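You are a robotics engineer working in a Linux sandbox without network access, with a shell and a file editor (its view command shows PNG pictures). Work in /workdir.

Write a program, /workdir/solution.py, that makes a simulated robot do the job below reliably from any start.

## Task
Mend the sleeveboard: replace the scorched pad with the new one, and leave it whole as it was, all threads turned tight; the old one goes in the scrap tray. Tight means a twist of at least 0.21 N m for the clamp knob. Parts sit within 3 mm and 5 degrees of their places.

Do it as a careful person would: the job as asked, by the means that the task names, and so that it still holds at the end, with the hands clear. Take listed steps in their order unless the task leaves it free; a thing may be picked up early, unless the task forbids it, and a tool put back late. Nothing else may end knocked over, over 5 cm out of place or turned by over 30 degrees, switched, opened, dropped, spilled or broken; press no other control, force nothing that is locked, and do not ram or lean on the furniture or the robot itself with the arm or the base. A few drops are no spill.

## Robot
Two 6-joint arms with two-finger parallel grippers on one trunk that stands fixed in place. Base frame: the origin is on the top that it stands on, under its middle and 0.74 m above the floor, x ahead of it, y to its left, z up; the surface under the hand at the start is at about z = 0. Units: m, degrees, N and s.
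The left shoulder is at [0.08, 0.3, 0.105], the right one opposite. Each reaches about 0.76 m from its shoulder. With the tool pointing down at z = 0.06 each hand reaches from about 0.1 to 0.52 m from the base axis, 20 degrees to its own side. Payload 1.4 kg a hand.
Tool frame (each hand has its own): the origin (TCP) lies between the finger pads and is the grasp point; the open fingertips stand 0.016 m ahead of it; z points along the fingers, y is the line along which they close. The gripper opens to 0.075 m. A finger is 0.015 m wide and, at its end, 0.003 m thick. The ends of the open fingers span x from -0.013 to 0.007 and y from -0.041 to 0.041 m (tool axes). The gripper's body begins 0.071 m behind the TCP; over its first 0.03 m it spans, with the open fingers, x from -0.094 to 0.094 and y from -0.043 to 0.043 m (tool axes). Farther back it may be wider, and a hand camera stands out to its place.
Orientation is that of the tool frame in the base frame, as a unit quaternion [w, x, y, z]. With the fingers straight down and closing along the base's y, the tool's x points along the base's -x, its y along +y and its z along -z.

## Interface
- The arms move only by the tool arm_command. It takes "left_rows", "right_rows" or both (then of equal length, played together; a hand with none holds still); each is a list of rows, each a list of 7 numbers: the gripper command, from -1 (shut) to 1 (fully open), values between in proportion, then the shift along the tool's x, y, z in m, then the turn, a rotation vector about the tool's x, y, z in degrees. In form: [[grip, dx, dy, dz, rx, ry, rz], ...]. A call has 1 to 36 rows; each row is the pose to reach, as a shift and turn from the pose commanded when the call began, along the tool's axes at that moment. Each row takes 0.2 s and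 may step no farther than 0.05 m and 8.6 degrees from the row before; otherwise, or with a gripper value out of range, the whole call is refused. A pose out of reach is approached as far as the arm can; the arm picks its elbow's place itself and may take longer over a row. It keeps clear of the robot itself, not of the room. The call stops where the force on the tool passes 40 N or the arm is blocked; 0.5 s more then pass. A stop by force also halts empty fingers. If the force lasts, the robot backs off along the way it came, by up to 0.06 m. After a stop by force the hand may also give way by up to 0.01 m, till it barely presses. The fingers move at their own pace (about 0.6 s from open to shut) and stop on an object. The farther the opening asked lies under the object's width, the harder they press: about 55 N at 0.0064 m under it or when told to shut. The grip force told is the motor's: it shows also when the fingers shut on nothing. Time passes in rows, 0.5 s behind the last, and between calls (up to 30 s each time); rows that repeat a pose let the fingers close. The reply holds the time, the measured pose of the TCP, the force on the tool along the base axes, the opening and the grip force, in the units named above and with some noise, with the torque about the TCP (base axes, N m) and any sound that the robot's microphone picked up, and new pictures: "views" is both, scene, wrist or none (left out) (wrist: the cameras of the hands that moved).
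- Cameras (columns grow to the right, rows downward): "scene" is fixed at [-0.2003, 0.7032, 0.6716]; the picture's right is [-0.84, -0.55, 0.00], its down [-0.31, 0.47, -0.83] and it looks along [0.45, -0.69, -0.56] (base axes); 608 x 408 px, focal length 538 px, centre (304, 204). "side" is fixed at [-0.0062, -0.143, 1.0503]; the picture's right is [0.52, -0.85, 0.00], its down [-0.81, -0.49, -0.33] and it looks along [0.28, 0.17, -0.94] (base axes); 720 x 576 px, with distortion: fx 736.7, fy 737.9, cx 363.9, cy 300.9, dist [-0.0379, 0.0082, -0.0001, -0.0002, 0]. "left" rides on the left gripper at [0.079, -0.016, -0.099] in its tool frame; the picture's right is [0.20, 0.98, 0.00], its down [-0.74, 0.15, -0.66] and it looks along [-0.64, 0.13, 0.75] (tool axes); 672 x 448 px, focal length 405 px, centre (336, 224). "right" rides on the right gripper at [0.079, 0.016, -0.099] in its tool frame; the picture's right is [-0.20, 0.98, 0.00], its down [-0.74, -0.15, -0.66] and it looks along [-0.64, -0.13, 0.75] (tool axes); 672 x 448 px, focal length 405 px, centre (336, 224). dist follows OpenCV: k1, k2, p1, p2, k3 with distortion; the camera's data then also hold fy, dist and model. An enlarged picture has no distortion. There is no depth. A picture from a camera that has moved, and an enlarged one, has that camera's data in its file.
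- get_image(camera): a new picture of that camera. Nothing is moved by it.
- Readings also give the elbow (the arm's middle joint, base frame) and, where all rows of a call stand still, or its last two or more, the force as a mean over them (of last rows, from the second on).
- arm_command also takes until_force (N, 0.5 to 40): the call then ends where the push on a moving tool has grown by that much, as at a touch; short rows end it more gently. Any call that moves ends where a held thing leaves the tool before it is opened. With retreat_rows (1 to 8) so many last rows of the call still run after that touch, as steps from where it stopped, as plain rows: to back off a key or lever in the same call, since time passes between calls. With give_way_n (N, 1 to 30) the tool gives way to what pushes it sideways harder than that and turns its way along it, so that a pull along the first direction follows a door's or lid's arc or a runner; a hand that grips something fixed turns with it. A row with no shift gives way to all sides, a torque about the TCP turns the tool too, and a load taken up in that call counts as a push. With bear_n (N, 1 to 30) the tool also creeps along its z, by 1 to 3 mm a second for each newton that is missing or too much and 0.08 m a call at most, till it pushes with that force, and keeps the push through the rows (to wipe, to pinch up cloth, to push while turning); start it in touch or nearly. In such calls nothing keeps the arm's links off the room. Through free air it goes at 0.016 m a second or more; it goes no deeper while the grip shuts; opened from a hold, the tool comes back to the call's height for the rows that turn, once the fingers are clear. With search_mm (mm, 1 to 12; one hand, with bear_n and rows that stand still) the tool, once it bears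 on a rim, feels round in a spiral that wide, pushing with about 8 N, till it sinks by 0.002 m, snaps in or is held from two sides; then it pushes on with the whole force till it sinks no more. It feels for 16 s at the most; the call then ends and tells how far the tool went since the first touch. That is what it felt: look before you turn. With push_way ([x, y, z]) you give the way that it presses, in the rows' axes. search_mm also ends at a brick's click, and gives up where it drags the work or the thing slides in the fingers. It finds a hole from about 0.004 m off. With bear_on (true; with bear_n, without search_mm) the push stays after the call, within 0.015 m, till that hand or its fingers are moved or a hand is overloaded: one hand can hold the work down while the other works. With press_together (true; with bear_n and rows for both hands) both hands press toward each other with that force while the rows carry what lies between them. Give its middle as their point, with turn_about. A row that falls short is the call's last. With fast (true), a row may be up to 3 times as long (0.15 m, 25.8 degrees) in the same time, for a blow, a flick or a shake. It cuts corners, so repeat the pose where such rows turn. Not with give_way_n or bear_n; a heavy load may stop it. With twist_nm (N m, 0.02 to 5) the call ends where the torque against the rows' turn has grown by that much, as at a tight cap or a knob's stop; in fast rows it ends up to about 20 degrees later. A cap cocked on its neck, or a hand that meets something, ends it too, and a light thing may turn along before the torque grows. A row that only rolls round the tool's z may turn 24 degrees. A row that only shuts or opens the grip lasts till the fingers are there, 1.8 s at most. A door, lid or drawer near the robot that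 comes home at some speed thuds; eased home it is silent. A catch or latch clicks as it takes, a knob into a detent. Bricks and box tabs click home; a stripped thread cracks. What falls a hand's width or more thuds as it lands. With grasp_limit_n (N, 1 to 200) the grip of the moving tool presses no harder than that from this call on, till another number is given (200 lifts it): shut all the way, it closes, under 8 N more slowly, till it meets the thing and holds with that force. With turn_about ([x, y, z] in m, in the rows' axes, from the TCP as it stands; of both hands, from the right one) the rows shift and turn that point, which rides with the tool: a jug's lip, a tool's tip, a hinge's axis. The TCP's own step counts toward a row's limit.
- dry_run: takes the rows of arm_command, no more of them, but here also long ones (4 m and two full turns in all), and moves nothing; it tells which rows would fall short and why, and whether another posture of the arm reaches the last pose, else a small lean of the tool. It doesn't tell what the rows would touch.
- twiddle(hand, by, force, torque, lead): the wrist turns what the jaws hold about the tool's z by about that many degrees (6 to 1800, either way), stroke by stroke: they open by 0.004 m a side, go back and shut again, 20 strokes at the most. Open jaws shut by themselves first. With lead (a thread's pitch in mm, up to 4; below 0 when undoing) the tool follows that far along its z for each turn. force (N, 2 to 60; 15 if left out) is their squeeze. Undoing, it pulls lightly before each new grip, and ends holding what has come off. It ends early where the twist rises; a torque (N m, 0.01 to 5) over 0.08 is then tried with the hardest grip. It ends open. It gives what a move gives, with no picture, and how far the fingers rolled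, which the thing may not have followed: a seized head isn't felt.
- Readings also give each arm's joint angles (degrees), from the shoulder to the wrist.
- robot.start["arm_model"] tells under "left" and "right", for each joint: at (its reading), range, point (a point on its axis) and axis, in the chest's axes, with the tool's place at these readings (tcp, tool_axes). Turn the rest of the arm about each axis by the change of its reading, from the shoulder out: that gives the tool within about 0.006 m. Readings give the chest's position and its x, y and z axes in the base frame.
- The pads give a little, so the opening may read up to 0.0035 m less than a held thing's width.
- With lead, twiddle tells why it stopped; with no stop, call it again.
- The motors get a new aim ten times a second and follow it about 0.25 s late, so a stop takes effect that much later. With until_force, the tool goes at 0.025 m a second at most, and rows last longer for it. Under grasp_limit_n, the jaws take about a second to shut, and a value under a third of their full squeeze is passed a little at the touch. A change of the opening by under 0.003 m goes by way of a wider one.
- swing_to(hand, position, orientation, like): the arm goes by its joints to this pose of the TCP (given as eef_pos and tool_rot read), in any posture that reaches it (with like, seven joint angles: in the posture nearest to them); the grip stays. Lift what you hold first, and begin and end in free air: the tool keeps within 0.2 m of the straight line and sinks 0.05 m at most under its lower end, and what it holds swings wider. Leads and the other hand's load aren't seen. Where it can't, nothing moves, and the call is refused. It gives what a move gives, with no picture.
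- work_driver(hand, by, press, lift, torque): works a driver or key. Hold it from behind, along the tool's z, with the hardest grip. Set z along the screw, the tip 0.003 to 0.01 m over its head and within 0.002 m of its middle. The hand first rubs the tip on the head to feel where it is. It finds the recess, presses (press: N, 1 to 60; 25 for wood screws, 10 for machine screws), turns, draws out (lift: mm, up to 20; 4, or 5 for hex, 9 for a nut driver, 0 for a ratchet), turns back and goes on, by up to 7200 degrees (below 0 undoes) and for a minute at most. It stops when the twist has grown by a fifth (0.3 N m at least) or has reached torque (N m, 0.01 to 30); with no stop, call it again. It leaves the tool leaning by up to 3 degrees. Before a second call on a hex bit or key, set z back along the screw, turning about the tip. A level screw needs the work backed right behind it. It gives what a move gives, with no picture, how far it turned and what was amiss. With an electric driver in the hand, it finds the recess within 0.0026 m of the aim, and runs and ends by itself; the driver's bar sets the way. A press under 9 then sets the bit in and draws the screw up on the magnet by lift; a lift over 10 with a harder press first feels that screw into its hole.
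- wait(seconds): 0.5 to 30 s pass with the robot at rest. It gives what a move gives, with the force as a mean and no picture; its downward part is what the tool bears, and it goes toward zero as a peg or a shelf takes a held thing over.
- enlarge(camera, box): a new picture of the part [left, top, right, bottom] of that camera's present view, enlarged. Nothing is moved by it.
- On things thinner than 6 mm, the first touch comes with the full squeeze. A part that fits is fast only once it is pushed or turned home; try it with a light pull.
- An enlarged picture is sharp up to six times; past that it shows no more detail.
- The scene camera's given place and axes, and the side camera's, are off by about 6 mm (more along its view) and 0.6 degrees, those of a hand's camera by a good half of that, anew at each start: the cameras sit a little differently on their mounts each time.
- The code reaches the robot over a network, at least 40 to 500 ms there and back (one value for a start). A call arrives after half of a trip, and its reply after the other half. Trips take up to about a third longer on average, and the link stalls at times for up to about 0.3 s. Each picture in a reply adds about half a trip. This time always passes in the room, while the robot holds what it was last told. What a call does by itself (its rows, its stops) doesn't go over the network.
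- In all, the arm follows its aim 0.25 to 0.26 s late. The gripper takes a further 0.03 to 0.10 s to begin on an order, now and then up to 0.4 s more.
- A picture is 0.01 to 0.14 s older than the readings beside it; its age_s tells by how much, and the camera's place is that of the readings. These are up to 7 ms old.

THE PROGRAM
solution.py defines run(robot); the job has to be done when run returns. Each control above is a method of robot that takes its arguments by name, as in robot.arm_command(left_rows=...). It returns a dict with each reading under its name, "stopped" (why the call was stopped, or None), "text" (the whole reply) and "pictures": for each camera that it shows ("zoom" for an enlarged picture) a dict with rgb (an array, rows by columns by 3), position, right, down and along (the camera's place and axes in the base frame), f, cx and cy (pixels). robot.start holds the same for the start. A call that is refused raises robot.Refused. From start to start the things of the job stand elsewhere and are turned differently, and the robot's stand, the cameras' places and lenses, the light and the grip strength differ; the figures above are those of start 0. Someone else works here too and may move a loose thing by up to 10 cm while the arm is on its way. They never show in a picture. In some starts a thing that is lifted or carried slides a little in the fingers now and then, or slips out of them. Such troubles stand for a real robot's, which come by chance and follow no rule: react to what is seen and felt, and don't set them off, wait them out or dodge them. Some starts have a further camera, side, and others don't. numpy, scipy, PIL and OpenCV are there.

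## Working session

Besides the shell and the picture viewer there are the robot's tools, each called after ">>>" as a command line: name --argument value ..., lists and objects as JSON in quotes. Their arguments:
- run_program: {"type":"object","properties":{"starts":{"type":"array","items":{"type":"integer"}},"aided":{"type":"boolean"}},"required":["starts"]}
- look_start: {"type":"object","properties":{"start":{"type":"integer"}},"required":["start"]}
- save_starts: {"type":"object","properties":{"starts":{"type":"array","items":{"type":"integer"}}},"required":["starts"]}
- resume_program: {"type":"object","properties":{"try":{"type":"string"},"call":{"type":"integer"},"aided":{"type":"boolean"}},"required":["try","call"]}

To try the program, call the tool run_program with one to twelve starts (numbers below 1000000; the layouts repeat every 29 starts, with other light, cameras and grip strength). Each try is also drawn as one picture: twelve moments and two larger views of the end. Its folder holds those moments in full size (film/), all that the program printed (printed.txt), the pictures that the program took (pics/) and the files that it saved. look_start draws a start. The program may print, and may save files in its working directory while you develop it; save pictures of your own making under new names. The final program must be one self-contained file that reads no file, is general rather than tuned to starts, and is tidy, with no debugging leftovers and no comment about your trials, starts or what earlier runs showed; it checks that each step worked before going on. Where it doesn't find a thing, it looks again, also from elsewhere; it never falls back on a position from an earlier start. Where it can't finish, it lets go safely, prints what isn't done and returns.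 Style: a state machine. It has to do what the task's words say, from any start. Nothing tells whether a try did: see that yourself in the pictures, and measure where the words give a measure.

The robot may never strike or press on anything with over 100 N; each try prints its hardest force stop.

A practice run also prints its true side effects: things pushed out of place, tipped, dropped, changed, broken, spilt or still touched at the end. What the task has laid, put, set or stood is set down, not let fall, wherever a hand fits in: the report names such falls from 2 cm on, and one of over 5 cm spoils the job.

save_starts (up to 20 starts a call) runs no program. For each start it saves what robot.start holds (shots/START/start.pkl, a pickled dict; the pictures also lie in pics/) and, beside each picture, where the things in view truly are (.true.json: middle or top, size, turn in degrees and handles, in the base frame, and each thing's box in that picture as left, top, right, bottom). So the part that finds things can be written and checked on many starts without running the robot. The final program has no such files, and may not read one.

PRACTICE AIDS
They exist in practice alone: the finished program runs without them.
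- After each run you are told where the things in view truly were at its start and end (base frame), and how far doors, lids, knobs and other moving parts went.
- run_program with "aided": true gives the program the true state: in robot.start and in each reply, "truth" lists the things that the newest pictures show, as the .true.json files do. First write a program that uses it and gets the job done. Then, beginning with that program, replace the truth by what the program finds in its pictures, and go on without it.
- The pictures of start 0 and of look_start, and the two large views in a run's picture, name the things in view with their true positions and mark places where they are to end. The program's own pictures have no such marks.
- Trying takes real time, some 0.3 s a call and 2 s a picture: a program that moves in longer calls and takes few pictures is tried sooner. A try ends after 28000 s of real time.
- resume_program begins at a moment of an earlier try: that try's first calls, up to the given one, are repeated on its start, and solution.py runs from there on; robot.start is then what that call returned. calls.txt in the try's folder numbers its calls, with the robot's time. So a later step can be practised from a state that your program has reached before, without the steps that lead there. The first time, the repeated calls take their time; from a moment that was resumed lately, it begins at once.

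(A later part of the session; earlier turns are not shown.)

```bash
cd /workdir; wc -l src/*.py
```

```text
    14 src/00_head.py
   209 src/10_geom.py
   203 src/20_vision.py
    63 src/30_chain.py
   113 src/40_world.py
   167 src/50_arm.py
   320 src/60_eyes.py
   306 src/70_plan.py
   271 src/80_hands.py
   178 src/85_knobs.py
   233 src/88_job.py
  2077 total
```

```bash
cd /workdir; cat src/00_head.py src/10_geom.py
```

```text
"""Mend the sleeveboard: swap the scorched pad for the new one and clamp it down again.

Every part is found by fitting its outline to the camera pictures. The same fits calibrate the arms, whose motors
tell the place of the hand only roughly. A state machine (class Job) takes the board apart and builds it up again;
each state checks its result and names the state that follows.
"""
import itertools
from functools import cached_property, partial

import cv2
import numpy as np
from scipy.spatial import ConvexHull
from scipy.spatial.transform import Rotation


# ---------------------------------------------------------------- poses (4 x 4 matrices, or stacks of them)

X, Y, Z = np.eye(3)
MM, DEG = 0.001, np.pi / 180


def rot(vector):
    vector = np.asarray(vector, float)
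    return Rotation.from_rotvec(vector.reshape(-1, 3)).as_matrix().reshape(*vector.shape, 3)


def pose(place=(0, 0, 0), turn=np.eye(3)):
    T = np.zeros(np.broadcast_shapes(np.shape(place)[:-1], np.shape(turn)[:-2]) + (4, 4))
    T[..., :3, :3], T[..., :3, 3], T[..., 3, 3] = turn, place, 1
    return T


def flat(x=0.0, y=0.0, z=0.0, yaw=0.0):
    return pose(np.stack(np.broadcast_arrays(x, y, z), -1), rot(np.multiply.outer(yaw, Z)))


def inv(T):
    back = np.swapaxes(T[..., :3, :3], -1, -2)
    return pose(-(back @ T[..., :3, 3:])[..., 0], back)


def twist(v):
    """The pose for a shift and a rotation vector."""
    return pose(v[..., :3], rot(v[..., 3:]))


def untwist(T):
    return np.concatenate([T[..., :3, 3], Rotation.from_matrix(T[..., :3, :3]).as_rotvec()], -1)


def adjoint(T):
    """Takes small twists from the frame T to the frame in which T is given."""
    A = np.kron(np.eye(2), T[:3, :3])
    A[:3, 3:] = np.cross(T[:3, 3], T[:3, :3].T).T
    return A


def carry(T, points):
    moved = np.asarray(points) @ np.swapaxes(T[..., :3, :3], -1, -2)
    return moved + (T[..., None, :3, 3] if T.ndim > 2 else T[:3, 3])


def shifted(T, by):
    return pose(T[..., :3, 3] + by, T[..., :3, :3])


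def yaw_of(T):
    return np.arctan2(T[..., 1, 0], T[..., 0, 0])


def wrap(angle):
    return (angle + np.pi) % (2 * np.pi) - np.pi


def unit(v):
    return v / (np.linalg.norm(v, axis=-1, keepdims=True) + 1e-12)


def spread(shift, turn):
    """A twist's covariance from standard deviations in mm and degrees, each one number or one an axis."""
    return np.diag(np.r_[np.ones(3) * shift * MM, np.ones(3) * turn * DEG] ** 2)


# ---------------------------------------------------------------- the shapes of the things

STUDS = (0.07, 0.13)
BASE_TOP, WOOD_TOP, PAD_TOP, PLATE_TOP, STUD_TOP = 0.013, 0.085, 0.101, 0.113, 0.120
HOLE = 0.03
PITCH = 0.00125
TRAY_FLOOR = 0.004

# Each paint as log brightness, log red / green and log blue / green, compared with the table.
PAINTS = {"table": (0, 0, 0), "green": (-0.7, -0.1, -0.05), "wood": (-0.1, 0.25, -0.38), "cream": (0.05, 0.1, -0.3),
          "blue": (-0.15, -0.3, 0.2), "red": (-0.45, 0.85, 0.0), "black": (-1.0, 0, 0), "metal": (0, 0, 0)}
PAINT_NAMES = list(PAINTS)
OUTLINE, CREASE, MARK = range(3)


def arc(x, y, a, b, start, end, n):
    t = np.linspace(start, end, n) * DEG
    return np.c_[x + a * np.cos(t), y + b * np.sin(t)]


def disc(x, r, n=24):
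    return arc(x, 0, r, r, 0, 360, n + 1)[:-1]


def slab(x0, x1, half, r):
    corners = [(x1 - r, half - r), (x0 + r, half - r), (x0 + r, r - half), (x1 - r, r - half)]
    return np.vstack([arc(x, y, r, r, 90 * k, 90 * k + 90, 5) for k, (x, y) in enumerate(corners)])


def tongue(x0, x1, half, nose, r):
    c, s = arc(0, 0, 1, 1, 0, 180, 33).T
    tip = np.c_[x0 + nose * (1 - np.abs(s) ** 0.812), half * np.sign(c) * np.abs(c) ** 0.894]
    return np.vstack([arc(x1 - r, half - r, r, r, 0, 90, 3), tip, arc(x1 - r, r - half, r, r, 270, 360, 3)])


class Shape:
    """Convex solids, which hide what lies behind them, and points on their edges, which are sought in pictures."""

    def __init__(self):
        self.planes, self.paints, self.corners = [], [], []
        self.edges = np.zeros((0, 9))

    def solid(self, corners, paint):
        self.planes.append(np.unique(ConvexHull(corners).equations.round(7), axis=0))
        self.paints.append(PAINT_NAMES.index(paint))
        self.corners.append(corners)
        return self

    def add(self, other, T):
        points, along, solids = carry(T, other.edges[:, :3]), other.edges[:, 3:6] @ T[:3, :3].T, other.edges[:, 6]
        self.edges = np.vstack([self.edges, np.c_[points, along, solids + len(self.planes), other.edges[:, 7:]]])
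        self.planes += [planes @ inv(T) for planes in other.planes]
        self.corners += [carry(T, corners) for corners in other.corners]
        self.paints += other.paints
        return self

    def line(self, points, kind, step, bevel=0.0):
        """Edge points of the last solid, as rows of place, direction, solid, kind and bevel."""
        points = np.asarray(points, float)
        run = np.r_[0, np.cumsum(np.linalg.norm(np.diff(points, axis=0), axis=1))]
        n = max(1, round(run[-1] / step))
        at = (np.arange(n) + 0.5) * run[-1] / n
        along = lambda s: np.column_stack([np.interp(s, run, points[:, k]) for k in range(3)])
        tags = np.tile([len(self.planes) - 1, kind, bevel], (n, 1))
        self.edges = np.vstack([self.edges, np.c_[along(at), unit(along(at + step / 4) - along(at - step / 4)), tags]])
        return self

    def ring(self, outline, z, kind, step, bevel=0.0):
        return self.line(np.c_[np.vstack([outline, outline[:1]]), np.full(len(outline) + 1, z)], kind, step, bevel)

    def prism(self, outline, z0, z1, paint, step, top=OUTLINE, bevel=0.0, foot=True):
        self.solid(np.vstack([np.c_[outline, np.full(len(outline), z)] for z in (z0, z1)]), paint)
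        self.ring(outline, z1, top, step, bevel)
        return self.ring(outline, z0, OUTLINE, step, bevel) if foot else self

    def holes(self, radius, z):
        for x in (-HOLE, HOLE):
            self.ring(disc(x, radius), z, MARK, 0.002)
        return self


def frame_shape():
    shape = Shape().prism(slab(-0.1601, 0.1601, 0.0451, 0.015), 0, BASE_TOP, "green", 0.006, bevel=0.0048)
    shape.prism(slab(0.0507, 0.1495, 0.0192, 0.003), BASE_TOP, 0.0713, "wood", 0.006)
    shape.prism(tongue(-0.1435, 0.1541, 0.0227, 0.165, 0.004), 0.0713, WOOD_TOP, "wood", 0.004, bevel=0.0012)
    for x in STUDS:
        shape.prism(disc(x, 0.004, 16), WOOD_TOP, 0.1185, "metal", 0.002, foot=False)
        for side in (-0.004, 0.004):
            shape.line([(x, side, 0.110), (x, side, 0.118)], OUTLINE, 0.003)
        shape.prism(disc(x, 0.003, 16), 0.1185, STUD_TOP, "metal", 0.002, top=CREASE, foot=False)
    return shape


def pad_shape(paint):
    """The origin of a pad, as of the plate, lies on its underside, midway between the holes."""
    outline = tongue(-0.25, 0.0552, 0.0281, 0.17, 0.004)
    return Shape().prism(outline, 0, 0.016, paint, 0.004, CREASE, bevel=0.0005).holes(0.0047, 0.016)


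def plate_shape():
    return Shape().prism(slab(-0.0519, 0.0519, 0.0219, 0.006), 0, 0.012, "metal", 0.003, CREASE, 0.0004).holes(0.0047, 0.012)


def knob_shape():
    shape = Shape().prism(disc(0, 0.016), 0, 0.0107, "black", 0.002, bevel=0.0012)
    shape.prism(disc(0, 0.0153), 0.0107, 0.0147, "black", 0.002, foot=False)
    return shape.prism(disc(0, 0.009), 0.0147, 0.0178, "black", 0.002, foot=False)


FINGER = np.array([(5.2, 0, 15.9), (5.2, 2.9, 15.9), (5.7, 7.4, -11.4), (5.6, 21.6, -45), (5.6, 28, -70), (5.6, 0, -70),
                   (-7, 0, 15.5), (-54.9, 2.8, -38), (-75, 4, -70), (-33.7, 0.8, -16), (-55, 28, -70)]) * MM


def fingers_shape(opening):
    """Both fingers and the gripper's body, in the tool frame."""
    shape = Shape()
    for side in (-1, 1):
        v = (FINGER + Y * opening / 2) * (1, side, 1)
        root = v[0] + Z * (v[2, 2] - v[0, 2])
        shape.solid(np.vstack([v[[0, 1, 2, 6, 9]], root]), "black")
        shape.line(v[[0, 1, 2]], OUTLINE, 0.001).line(v[[0, 6, 9]], OUTLINE, 0.001)
        shape.solid(np.vstack([v[[2, 3, 4, 5, 7, 8, 9, 10]], root]), "black")
        shape.line(v[[2, 3]], OUTLINE, 0.002).line(v[[9, 7]], OUTLINE, 0.002)
    return shape.solid(np.array([(x, y, z) for x in (-0.094, 0.02) for y in (-0.05, 0.05) for z in (-0.1, -0.071)]), "black")


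def hollow_tray():
    shape = Shape().prism(slab(-0.178, 0.178, 0.052, 0.012), 0, TRAY_FLOOR, "red", 0.1)
    for x0, x1, y0, y1 in ((-0.176, 0.176, 0.05, 0.054), (0.176, 0.18, -0.05, 0.05)):
        for side in (-1, 1):
            shape.solid(np.array([(side * x, side * y, z) for x in (x0, x1) for y in (y0, y1) for z in (0, 0.0245)]), "red")
    return shape


KNOBS, PADS = ("first knob", "second knob"), ("old pad", "new pad")
SMALL = ("plate", *KNOBS)
SHAPES = {"frame": frame_shape(), "old pad": pad_shape("cream"), "new pad": pad_shape("blue"), "plate": plate_shape(),
          "tray": Shape().prism(slab(-0.18, 0.18, 0.0543, 0.012), 0, 0.0245, "red", 0.006, bevel=0.0035),
          **dict.fromkeys(KNOBS, knob_shape())}
BODIES = {**SHAPES, "tray": hollow_tray()}
```

```bash
cd /workdir; cat src/20_vision.py src/30_chain.py src/40_world.py
```

```text
# ---------------------------------------------------------------- fitting shapes to pictures

SCATTER = np.array([0.3, 0.07, 0.08])


def paint_contrasts():
    """For each pair of paints, the colour weights that give 1 across an edge between them; 0 if they look alike."""
    colours = np.array(list(PAINTS.values()))
    weights = np.zeros((len(colours), len(colours), 3))
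    for i, inner in enumerate(colours):
        for j, outer in enumerate(colours):
            shiny = "metal" in (PAINT_NAMES[i], PAINT_NAMES[j])
            step = (outer - inner) / SCATTER * (0.6 if shiny else 1, 1, 1)
            if np.linalg.norm(step) > 1.95:
                weights[i, j] = step / SCATTER / (step @ ((outer - inner) / SCATTER))
    return weights


CONTRAST = paint_contrasts()
ANY_CONTRAST = np.array([2.5, 3.0, 3.0])


class Picture:
    """A camera picture without distortion, with the camera's pose as the robot tells it."""

    def __init__(self, data):
        rgb = np.ascontiguousarray(data["rgb"])
        self.f, self.centre = float(data["f"]), np.array([data["cx"], data["cy"]]) - 0.5
        if data.get("dist") is not None:
            lens = lambda fy: np.array([[self.f, 0, self.centre[0]], [0, fy, self.centre[1]], [0, 0, 1]])
            rgb = cv2.undistort(rgb, lens(data.get("fy", self.f)), np.asarray(data["dist"], float), None, lens(self.f))
        axes = Rotation.from_matrix(np.array([data[k] for k in ("right", "down", "along")]).T).as_matrix()
        self.told = pose(data["position"], axes)
        self.rgb = rgb.astype(np.float32)
        self.size = np.array(rgb.shape[1::-1])
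        logs = np.log(self.rgb + 0.1 * np.percentile(self.rgb, 75) + 2)
        self.colour = np.dstack([logs.mean(2), logs[..., 0] - logs[..., 1], logs[..., 2] - logs[..., 1]]).astype(np.float32)

    def pixels(self, points):
        return points[..., :2] / np.maximum(points[..., 2:], 1e-3) * self.f + self.centre

    def rays(self, pixels):
        return np.concatenate([(pixels - self.centre) / self.f, np.ones_like(pixels[..., :1])], -1)

    def shows(self, pixels, margin=3):
        return np.all((pixels > margin) & (pixels < self.size - 1 - margin), axis=-1)

    def slopes(self, blur):
        """The colour's steps along the columns and the rows, after blurring."""
        soft = cv2.GaussianBlur(self.colour, (0, 0), blur)
        return [cv2.Sobel(soft, -1, dx, 1 - dx, scale=blur * 2.5 / 8) for dx in (1, 0)]


def sample(image, pixels):
    pixels = pixels.astype(np.float32)
    return cv2.remap(image, pixels[..., 0], pixels[..., 1], cv2.INTER_LINEAR, borderMode=cv2.BORDER_REPLICATE)


def cast(rays, scene):
    """What each ray from the camera meets first: depth, thing, solid and paint. The scene lists (shape, pose)."""
    depth = np.full(len(rays), np.inf)
    hit = np.tile([-1, -1, 0], (len(rays), 1))
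    for thing, (shape, T) in enumerate(scene):
        eye, way = inv(T)[:3, 3], rays @ T[:3, :3]
        for solid, planes in enumerate(shape.planes):
            rate = way @ planes[:, :3].T
            t = -(planes[:, :3] @ eye + planes[:, 3]) / np.where(np.abs(rate) < 1e-12, 1e-12, rate)
            enter, leave = np.where(rate < 0, t, 0).max(1), np.where(rate >= 0, t, np.inf).min(1)
            first = (enter < leave) & (enter < depth) & (enter > 0)
            depth[first], hit[first] = enter[first], (thing, solid, shape.paints[solid])
    return depth, hit[:, 0], hit[:, 1], hit[:, 2]


class Edges:
    """The edge points of a shape that a picture should show, and how they move with a twist of the shape."""

    def __init__(self, picture, shape, T, others, margin=4.0):
        rows = shape.edges
        points, along = carry(T, rows[:, :3]), rows[:, 3:6] @ T[:3, :3].T
        pixels = picture.pixels(points)
        keep = picture.shows(pixels) & (points[:, 2] > 0.03)
        rows, points, along, pixels = rows[keep], points[keep], along[keep], pixels[keep]
        across = unit(np.cross(points, along))
        normal = unit(across[:, :2])
        n, own, kind = len(rows), rows[:, 6].astype(int), rows[:, 7]
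        probes = pixels + np.array([-1.5, 1.5, -margin, margin])[:, None, None] * normal
        depth, thing, solid, paint = (a.reshape(4, n) for a in cast(picture.rays(probes.reshape(-1, 2)), [(shape, T), *others]))
        mine = (thing == 0) & (solid == own)
        inner = np.array(shape.paints)[own]
        outer = np.where(mine[0], paint[1], paint[0])
        hidden = ((depth < points[:, 2] - 0.004 - 2 * margin * points[:, 2] / picture.f) & ~mine).any(0)
        outline = (mine[0] != mine[1]) & (outer != inner) | (mine[0] != mine[1]) & (inner == PAINT_NAMES.index("metal"))
        within = mine[0] & mine[1] & (kind != OUTLINE) & (points @ T[:3, 2] < 0)
        keep = ~hidden & (outline & (kind != MARK) | within)
        normal = normal * np.where(mine[0], 1, -1)[:, None]
        upright = np.abs(across @ T[:3, 2])
        bevel = rows[:, 8] * (upright + np.sqrt(np.maximum(0, 1 - upright ** 2)) - 1) * picture.f / points[:, 2]
        weights = np.where(outline[:, None], CONTRAST[inner, outer], 0)
        self.pixels, self.normal = (pixels - bevel[:, None] * normal)[keep], normal[keep]
        self.weights, self.rows, points = weights[keep], rows[keep], points[keep]
        self.signed = self.weights.any(1)
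        self.n = len(points)
        lens = np.zeros((self.n, 2, 3))
        lens[:, 0, 0] = lens[:, 1, 1] = 1
        lens[:, :, 2] = -points[:, :2] / points[:, 2:]
        shift = lens @ T[:3, :3] * (picture.f / points[:, 2])[:, None, None]
        self.flow = np.concatenate([shift, np.cross(self.rows[:, None, :3], shift)], 2)
        self.rate = np.einsum("ni,nij->nj", self.normal, self.flow)

    def response(self, steps):
        """How much the colour steps (point, try, colour) look like the expected edges; about 1 for a full one."""
        return np.where(self.signed[:, None], np.maximum(0, np.einsum("ntc,nc->nt", steps, self.weights)),
                        np.linalg.norm(steps * ANY_CONTRAST, axis=2))

    def rate_twists(self, slopes, twists):
        pixels = self.pixels[:, None] + np.swapaxes(self.flow @ twists.T, 1, 2)
        steps = sum(sample(slopes[k], pixels) * self.normal[:, None, None, k] for k in (0, 1))
        return saturate(self.response(steps), 0.4).mean(0)

    def candidates(self, picture, reach):
        """Edges in the picture along each point's normal: their offsets in pixels and their strengths."""
        offsets = np.arange(-reach - 3, reach + 3.1, 0.5)
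        side = self.normal[:, ::-1] * (1, -1)
        lines = self.pixels[:, None] + offsets[:, None] * self.normal[:, None]
        kernel = np.arange(-7, 8) * np.exp(-0.5 * (np.arange(-7, 8) / 2.0) ** 2)
        kernel = (kernel / kernel[8:].sum()).astype(np.float32)[None]

        def steps(image):
            profile = sum(sample(image, lines + k * side[:, None]) for k in (-1.2, 0, 1.2)) / 3
            return cv2.filter2D(profile, -1, kernel, borderType=cv2.BORDER_REPLICATE)

        response = self.response(steps(picture.colour))
        mid = response[:, 1:-1]
        peak = (mid > response[:, :-2]) & (mid >= response[:, 2:]) & (np.abs(offsets[1:-1]) <= reach)
        best = np.argsort(-(mid * peak), axis=1)[:, :4]
        strength = np.take_along_axis(mid * peak, best, 1)
        plain = np.linalg.norm(steps(picture.rgb), axis=2)
        window = np.clip(best[..., None] + 1 + np.arange(-3, 4), 0, len(offsets) - 1)
        mass = np.take_along_axis(plain[:, None], window, 2) ** 4 + 1e-9
        where = (offsets[window] * mass).sum(2) / mass.sum(2)
        return where, saturate(strength, 0.25) * (0.3 + 0.7 * strength / (strength[:, :1] + 1e-9))


def saturate(response, half):
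    return response ** 2 / (response ** 2 + half ** 2)


class Fit:
    """A pose in the camera's frame, the information that the picture gave on it, and the share of edges found."""

    def __init__(self, T, information=None, pull=None, share=0.0, n=0):
        self.T, self.information, self.pull, self.share, self.n = T, information, pull, share, n


def refine(picture, shape, T, guess, cov, others, schedule):
    """Draws the shape to the nearest edges, more narrowly from round to round."""
    prior = np.linalg.inv(cov)
    for widths in schedule:
        edges = Edges(picture, shape, T, others)
        if edges.n < 12:
            return Fit(T)
        where, strength = edges.candidates(picture, 2.5 * widths[0] + 1)
        trust = min(1.0, 60 / edges.n)
        away, step = untwist(inv(guess) @ T), np.zeros(6)
        for width in np.repeat(widths, 3):
            miss = where - (edges.rate @ step)[:, None]
            like = strength * np.exp(-0.5 * (miss / width) ** 2)
            weight = like / (like.sum(1, keepdims=True) + 0.15)
            scale = trust / max(0.6, 0.6 * width) ** 2
            information = scale * (edges.rate.T * weight.sum(1)) @ edges.rate
            pull = scale * edges.rate.T @ (weight * where).sum(1)
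            step = np.linalg.solve(information + prior, pull - prior @ away)
        T = T @ twist(step)
    miss = where - (edges.rate @ step)[:, None]
    share = np.minimum(1, 1.5 * strength * np.exp(-0.5 * (miss / 1.2) ** 2)).max(1).mean()
    return Fit(T, information, pull - information @ step, share, edges.n)


def fit_shape(picture, shape, guess, cov, others=()):
    """The pose of a shape near a guess with that covariance: a random search, then the best tries are refined."""
    edges = Edges(picture, shape, guess, others, margin=8.0)
    if edges.n < 12:
        return Fit(guess)
    random = np.random.default_rng(0)
    root = np.linalg.cholesky(cov)
    doubt = np.sqrt(np.mean(np.sum((edges.rate @ root) ** 2, axis=1)))
    starts = [np.zeros(6)]
    if doubt > 1.5:
        tries = random.normal(size=(int(np.clip(30 * doubt ** 2, 300, 3000)), 6)) * 1.3
        for blur in (np.clip(doubt / 4, 2, 5), 2.5, 1.5):
            score = edges.rate_twists(picture.slopes(blur), tries @ root.T) - 0.002 * (tries ** 2).sum(1)
            best = tries[np.argsort(-score)[:40]]
            nudge = np.linalg.inv(np.eye(6) + (edges.rate @ root).T @ (edges.rate @ root) / edges.n / (0.7 * blur) ** 2)
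            tries = np.vstack([best, np.repeat(best, 20, 0) + random.normal(size=(800, 6)) @ np.linalg.cholesky(nudge).T * 0.6])
        starts = []
        for v in best @ root.T:
            if len(starts) < 3 and all(np.sqrt(np.mean((edges.rate @ (v - s)) ** 2)) > 3 for s in starts):
                starts.append(v)
    fits = [refine(picture, shape, guess @ twist(v), guess, cov, others, [(3, 2), (2, 1.3), (1.3, 0.9)]) for v in starts]
    strain = lambda fit: np.sum(np.linalg.solve(root, untwist(inv(guess) @ fit.T)) ** 2)
    return max(fits, key=lambda fit: fit.share * min(1, fit.n / edges.n) ** 0.5 - 0.003 * strain(fit))


# ---------------------------------------------------------------- kinematics

ELBOW_RESERVE = 30 * DEG


class Chain:
    """An arm's joints: one about the vertical, three about parallel level axes, and two that cross in the wrist.

    Places in the plane of the arm are complex numbers: outward + 1j * upward. The elbow is kept bent, since a
    stretched arm follows its aim badly.
    """

    def __init__(self, model, chest):
        joints = [k for k, (low, high) in enumerate(model["range"]) if high > low]
        self.at, self.limits = np.array(model["at"])[joints] * DEG, np.array(model["range"])[joints].T * DEG
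        self.limits[0, 2] += ELBOW_RESERVE
        points, axes = np.array(model["point"])[joints] + chest, unit(np.array(model["axis"])[joints])
        self.foot, self.level = points[0] * (1, 1, 0), unit(axes[1] * (1, 1, 0))
        self.out = np.cross(self.level, Z)
        self.signs = np.sign(np.r_[axes[0] @ Z, axes[1:4] @ self.level, 1, 1])
        self.nod = unit(axes[4] - self.level * (axes[4] @ self.level))
        self.roll = unit(axes[5] - self.nod * (axes[5] @ self.nod))
        wrist = points[5] + self.roll * ((points[4] - points[5]) @ self.roll)
        self.links = np.diff(np.r_[0, (np.vstack([points[1:4], wrist]) - self.foot) @ (self.out + 1j * Z)])
        self.turn = Rotation.from_matrix(np.array(model["tool_axes"]).T).as_matrix()
        self.wrist = self.turn.T @ (wrist - model["tcp"] - chest)

    def bones(self, q):
        """The places of shoulder, elbow, forearm's end and wrist."""
        d = (q - self.at) * self.signs
        pitch = np.cumsum(d[..., :4], -1) - d[..., :1]
        places = np.cumsum(self.links * np.exp(-1j * pitch), -1)[..., None]
        return self.foot + places.real * (rot(d[..., :1] * Z) @ self.out)[..., None, :] + places.imag * Z

    def tool(self, q):
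        d = (q - self.at) * self.signs
        turn = rot(d[..., :1] * Z) @ rot(d[..., 1:4].sum(-1, keepdims=True) * self.level)
        turn = turn @ rot(d[..., 4:5] * self.nod) @ rot(d[..., 5:] * self.roll) @ self.turn
        return pose(self.bones(q)[..., 3, :] - turn @ self.wrist, turn)

    def joints(self, T):
        """The joint angles for a tool pose; where it is too far, the elbow is straight and thus out of its range."""
        turn = T[..., :3, :3] @ self.turn.T
        wrist = T[..., :3, 3] + T[..., :3, :3] @ self.wrist - self.foot
        swing = np.angle(wrist @ (self.out + 1j * self.level))
        turn = rot(-swing[..., None] * Z) @ turn
        plane, hand = self.out + 1j * Z, np.sign(self.nod @ np.cross(self.level, self.roll))
        pitch = -np.angle(hand * np.cross(self.level, turn @ self.roll) @ plane / (self.nod @ plane))
        base, upper, fore, last = self.links
        span = np.hypot(wrist[..., 0], wrist[..., 1]) + 1j * wrist[..., 2] - last * np.exp(-1j * pitch) - base
        bend = -np.arccos(np.clip((abs(span) ** 2 - abs(upper) ** 2 - abs(fore) ** 2) / (2 * abs(upper * fore)), -1, 1))
        shoulder = -np.angle(span / (abs(upper) + abs(fore) * np.exp(1j * bend)) / upper)
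        elbow = np.angle(fore / upper) - bend
        turn = rot(-pitch[..., None] * self.level) @ turn
        nod = np.angle(turn @ self.roll @ (self.roll + 1j * np.cross(self.nod, self.roll)))
        roll = -np.angle(self.nod @ turn @ (self.nod + 1j * np.cross(self.roll, self.nod)))
        return self.at + self.signs * np.stack([swing, shoulder, elbow, pitch - shoulder - elbow, nod, roll], -1)

    def room(self, q):
        """How far the joint that is nearest to an end of its range stays from it."""
        return np.minimum(q - self.limits[0], self.limits[1] - q).min(-1)


# ---------------------------------------------------------------- what is known

JOINT_OFFSET = np.diag((np.array([1.3, 1.3, 1.2, 1.6, 2.2, 4.0]) * DEG) ** 2)
JOINT_DRIFT = np.diag((np.array([0.12, 0.1, 0.1, 0.18, 0.2, 0.18]) * DEG) ** 2)
LOST = "lost"


class World:
    """A Kalman filter over the errors of the arms' feet and joints, and the poses of cameras and things.

    Each camera and thing has a parent that carries it: a hand, another thing, None for the table, or LOST.
    """

    def __init__(self):
        self.x, self.P = np.zeros(0), np.zeros((0, 0))
        self.slots, self.parents, self.bases, self.arms = {}, {}, {}, {}
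        self.renew("trunk", spread(6, np.array([0.5, 1.2, 2])))

    def renew(self, key, cov):
        if key not in self.slots:
            self.slots[key] = slice(len(self.x), len(self.x) + 6)
            self.x, self.P = np.pad(self.x, (0, 6)), np.pad(self.P, (0, 6))
        slot = self.slots[key]
        self.x[slot] = self.P[slot] = self.P[:, slot] = 0
        self.P[slot, slot] = cov

    def add_arm(self, arm):
        self.arms[arm.side] = arm
        self.renew((arm.side, "foot"), spread(3, 0.35))
        self.renew((arm.side, "offset"), JOINT_OFFSET)
        self.renew((arm.side, "drift"), JOINT_DRIFT)

    def put(self, name, parent, T, cov):
        self.parents[name], self.bases[name] = parent, T
        self.renew(name, cov)

    def forget(self, name):
        """The thing is no longer known to be anywhere; its place stays that where it was last."""
        self.put(name, LOST, self.place(name), spread(1, 1))

    def known(self, name):
        return name is None or name in self.arms or name in self.parents and self.known(self.parents[name])

    def things(self):
        return [name for name in SHAPES if self.known(name)]

    def children(self, parent):
        return [name for name in SHAPES if self.parents.get(name, LOST) == parent]

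    def joint_error(self, side, x):
        return x[..., self.slots[side, "offset"]] + x[..., self.slots[side, "drift"]]

    def stand(self, side, x):
        """Takes poses from where an arm's model has its foot to where that truly stands."""
        foot = pose(self.arms[side].chain.foot)
        return twist(x[..., self.slots["trunk"]]) @ foot @ twist(x[..., self.slots[side, "foot"]]) @ inv(foot)

    def drift(self, side, travel):
        """The part of the joint errors that depends on the posture fades as the arm moves on."""
        slot, kept = self.slots[side, "drift"], np.exp(-travel / (20 * DEG))
        self.x[slot] *= kept
        self.P[slot] *= kept
        self.P[:, slot] *= kept
        self.P[slot, slot] += (1 - kept ** 2) * JOINT_DRIFT

    def local(self, name, x=None):
        return self.bases[name] @ twist((self.x if x is None else x)[..., self.slots[name]])

    def place(self, name, x=None):
        x = self.x if x is None else x
        if name in (None, LOST):
            return np.eye(4)
        if name in self.arms:
            arm = self.arms[name]
            return self.stand(name, x) @ arm.chain.tool(arm.q + arm.slack + self.joint_error(name, x))
        return self.place(self.parents[name], x) @ self.local(name, x)

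    def between(self, a, b):
        """The pose of b in the frame of a, and how it changes with the filter's state."""
        xs = self.x + 1e-5 * np.eye(len(self.x) + 1, len(self.x), -1)
        T = inv(self.place(a, xs)) @ self.place(b, xs)
        return T[0], untwist(inv(T[0]) @ T[1:]).T / 1e-5

    def doubt(self, name):
        """The standard deviations of a pose in its parent's frame."""
        return np.sqrt(np.diag(self.P)[self.slots[name]])

    def doubt_between(self, a, b):
        """The standard deviation of the level place of b as seen from a."""
        H = self.between(a, b)[1][:2]
        return np.sqrt(np.trace(H @ self.P @ H.T))

    def observe(self, a, b, T, information, pull=0.0, noise=0.0):
        """Takes in that b stands at T in the frame of a; pull is the slope that the evidence still has there."""
        before = self.x
        for _ in range(3):
            guess, H = self.between(a, b)
            gain = self.P @ H.T @ np.linalg.inv(np.eye(6) + information @ (H @ self.P @ H.T + noise))
            self.x = before + gain @ (information @ (untwist(inv(guess) @ T) + H @ (self.x - before)) + pull)
        self.P = self.P - gain @ information @ H @ self.P
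        self.P = (self.P + self.P.T) / 2

    def attach(self, name, parent):
        self.bases[name], H = self.between(parent, name)
        change = np.eye(len(self.x))
        change[self.slots[name]] = H
        self.P = change @ self.P @ change.T
        self.x[self.slots[name]], self.parents[name] = 0, parent

    def loosen(self, name, cov):
        self.P[self.slots[name], self.slots[name]] += cov
```

```bash
cd /workdir; cat src/50_arm.py
```

```text
# ---------------------------------------------------------------- moving an arm

OPEN = 0.075
DOWN = pose(turn=np.diag([-1.0, 1.0, -1.0]))
BACKLASH = np.array([0.17, 0, 0, 0, 0, 0]) * DEG
FRICTION = np.array([0.25, 0.48, 0.45, 0.36, 0.26, 0.33]) * DEG


class Trouble(Exception):
    """A step did not give what it should."""


class Snag(Trouble):
    """A hand did not get to a pose, which later plans avoid."""

    def __init__(self, arm, tool, what):
        super().__init__(f"the {arm.side} hand {what}")
        arm.snags.append(tool)


class Arm:
    """Moves one arm through true joint angles, making up for the joints' offsets, friction and backlash."""

    def __init__(self, robot, world, side):
        self.robot, self.world, self.side = robot, world, side
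        self.outward = 1 if side == "left" else -1
        self.chain = Chain(robot.start["arm_model"][side], np.array(robot.start["chest position"]))
        self.q = self.aim = self.chain.joints(self.reading(robot.start))
        self.slack, self.sag, self.friction = np.zeros(6), np.zeros(6), FRICTION
        self.grip, self.snags = 1.0, []
        world.add_arm(self)
        self.note(robot.start)

    def reading(self, reply):
        turn = Rotation.from_quat(np.roll(reply[self.side + "_tool_rot"], -1))
        return pose(reply[self.side + "_eef_pos"], turn.as_matrix())

    def note(self, reply, passed=()):
        """Takes in a reply's readings; passed are the motor angles on the way there."""
        q = self.chain.joints(self.reading(reply))
        for step in np.diff([self.q, *passed, q], axis=0):
            self.slack = np.clip(self.slack - step, -BACKLASH, BACKLASH)
        self.world.drift(self.side, np.abs(q - self.q).max())
        self.q, self.opening = q, reply[self.side + "_opening"]
        self.force, self.torque = (np.array(reply[f"{self.side}_wrist_{key}"]) for key in ("force", "torque"))

    @property
    def error(self):
        return self.world.joint_error(self.side, self.world.x)

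    @property
    def angles(self):
        return self.q + self.slack + self.error

    @property
    def tool(self):
        return self.world.place(self.side)

    @property
    def held(self):
        return next(iter(self.world.children(self.side)), None)

    @property
    def stand(self):
        return self.world.stand(self.side, self.world.x)

    def joints(self, T):
        return self.chain.joints(inv(self.stand) @ T)

    def tool_at(self, angles):
        return self.stand @ self.chain.tool(angles)

    def bones(self, angles):
        return carry(self.stand, self.chain.bones(angles))

    def room(self, angles):
        """The joints' ranges hold both for their true angles and for their readings."""
        return np.minimum(self.chain.room(angles), self.chain.room(angles - self.error))

    def easy_lag(self, share=1.0):
        """The motors' lag behind their aim, without what goes into a push."""
        return self.sag + share * np.clip(self.aim - self.q - self.sag, -self.friction, self.friction)

    def play(self, path, free=True, **options):
        """Plays rows of true joint angles and tells whether they ran to their end.

        In free air the joints' sag and friction are learned anew. In touch they are kept, so that the push stays known.
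        """
        for start in range(0, len(path), 35):
            part = path[start:start + 35]
            way, ways, last = np.zeros(6), [], self.angles
            for angles in part:
                moves = np.abs(angles - last) > 0.05 * DEG
                way, last = np.where(moves, np.sign(angles - last), way), np.where(moves, angles, last)
                ways.append(way)
            ways = np.array(ways)
            motors = part - self.error + np.where(ways, ways * BACKLASH, -self.slack)
            idle = self.aim - self.q if free else self.easy_lag()
            aims = motors + np.where(ways, self.sag + ways * self.friction, idle)
            aims = np.clip(aims, self.chain.limits[0] + 0.3 * DEG, self.chain.limits[1] - 0.3 * DEG)
            if not self.send(np.vstack([aims, aims[-1]]), motors[:-1], **options):
                return False
            if free:
                miss = np.clip(self.aim - self.q - self.sag - way * self.friction, -0.8 * DEG, 0.8 * DEG) * np.abs(way)
                self.sag = self.sag + 0.6 * miss
                self.friction = np.clip(self.friction + 0.06 * way * miss, FRICTION / 2, FRICTION * 2)
        return True

    def send(self, aims, passed=(), **options):
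        """Sends motor angles as rows, with more rows in between where a step would be too long."""
        longest = np.array([0.045, 8 * DEG]) * (3 if options.get("fast") else 1)
        ends = np.vstack([self.aim, aims])
        poses = self.chain.tool(ends)
        steps = np.linalg.norm(untwist(inv(poses[:-1]) @ poses[1:]).reshape(-1, 2, 3), axis=2)
        counts = (steps / longest).max(1).astype(int) + 1
        aims = np.vstack([np.linspace(a, b, n + 1)[1:] for a, b, n in zip(ends, ends[1:], counts)])
        for start in range(0, len(aims), 36):
            part = aims[start:start + 36]
            rows = untwist(inv(self.chain.tool(self.aim)) @ self.chain.tool(part)) / [1, 1, 1, DEG, DEG, DEG]
            rows = np.c_[np.full(len(rows), self.grip), rows].round(6)
            reply = self.robot.arm_command(**{self.side + "_rows": rows.tolist()}, **options)
            self.stopped = reply["stopped"] or ("out of reach" in reply["text"] and "out of reach")
            self.note(reply, passed if not self.stopped and start + 36 >= len(aims) else ())
            self.aim = self.q if reply["stopped"] else self.q + self.sag if self.stopped else part[-1]
            if self.stopped:
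                return False
        return True

    def pause(self):
        self.note(self.robot.wait(seconds=0.5))

    def ease(self):
        """Takes back the push with which the hand bears on something."""
        self.send((self.q + self.easy_lag(0.5))[None])

    def jaws(self, opening, limit=200):
        self.grip = float(np.clip(2 * opening / OPEN - 1, -1, 1))
        self.send(self.aim[None], grasp_limit_n=limit)

    def off(self, T):
        """How far the hand is from a pose; a turn counts by its effect a hand's width away."""
        miss = untwist(inv(self.tool) @ T)
        return np.linalg.norm(miss * [1, 1, 1, 0.06, 0.06, 0.06])

    def straight(self, T, step=0.012, free=True, **options):
        start = self.tool
        turn = untwist(inv(start) @ T)[3:]
        n = int(max(np.linalg.norm(T[:3, 3] - start[:3, 3]) / step, np.linalg.norm(turn) / (6 * DEG), 1)) + 1
        share = np.linspace(0, 1, n + 1)[1:, None]
        poses = pose(start[:3, 3] + share * (T[:3, 3] - start[:3, 3]), start[:3, :3] @ rot(share * turn))
        return self.play(self.joints(poses), free, **options)

    def reach(self, T, within=0.0015, step=0.012):
        """Goes straight to a pose in free air and corrects until it is there."""
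        if self.room(self.joints(T)) < -0.5 * DEG and within < 0.004:
            raise Snag(self, T, "does not reach that far")
        for attempt in range(6):
            if self.off(T) < within:
                return
            if attempt > 2 and self.off(T) > 0.008:
                break
            if not self.straight(T, step) and self.stopped != "out of reach":
                raise Snag(self, T, self.stopped)
        if self.off(T) > 3 * within + 0.003:
            raise Snag(self, T, "does not get to its place")
```

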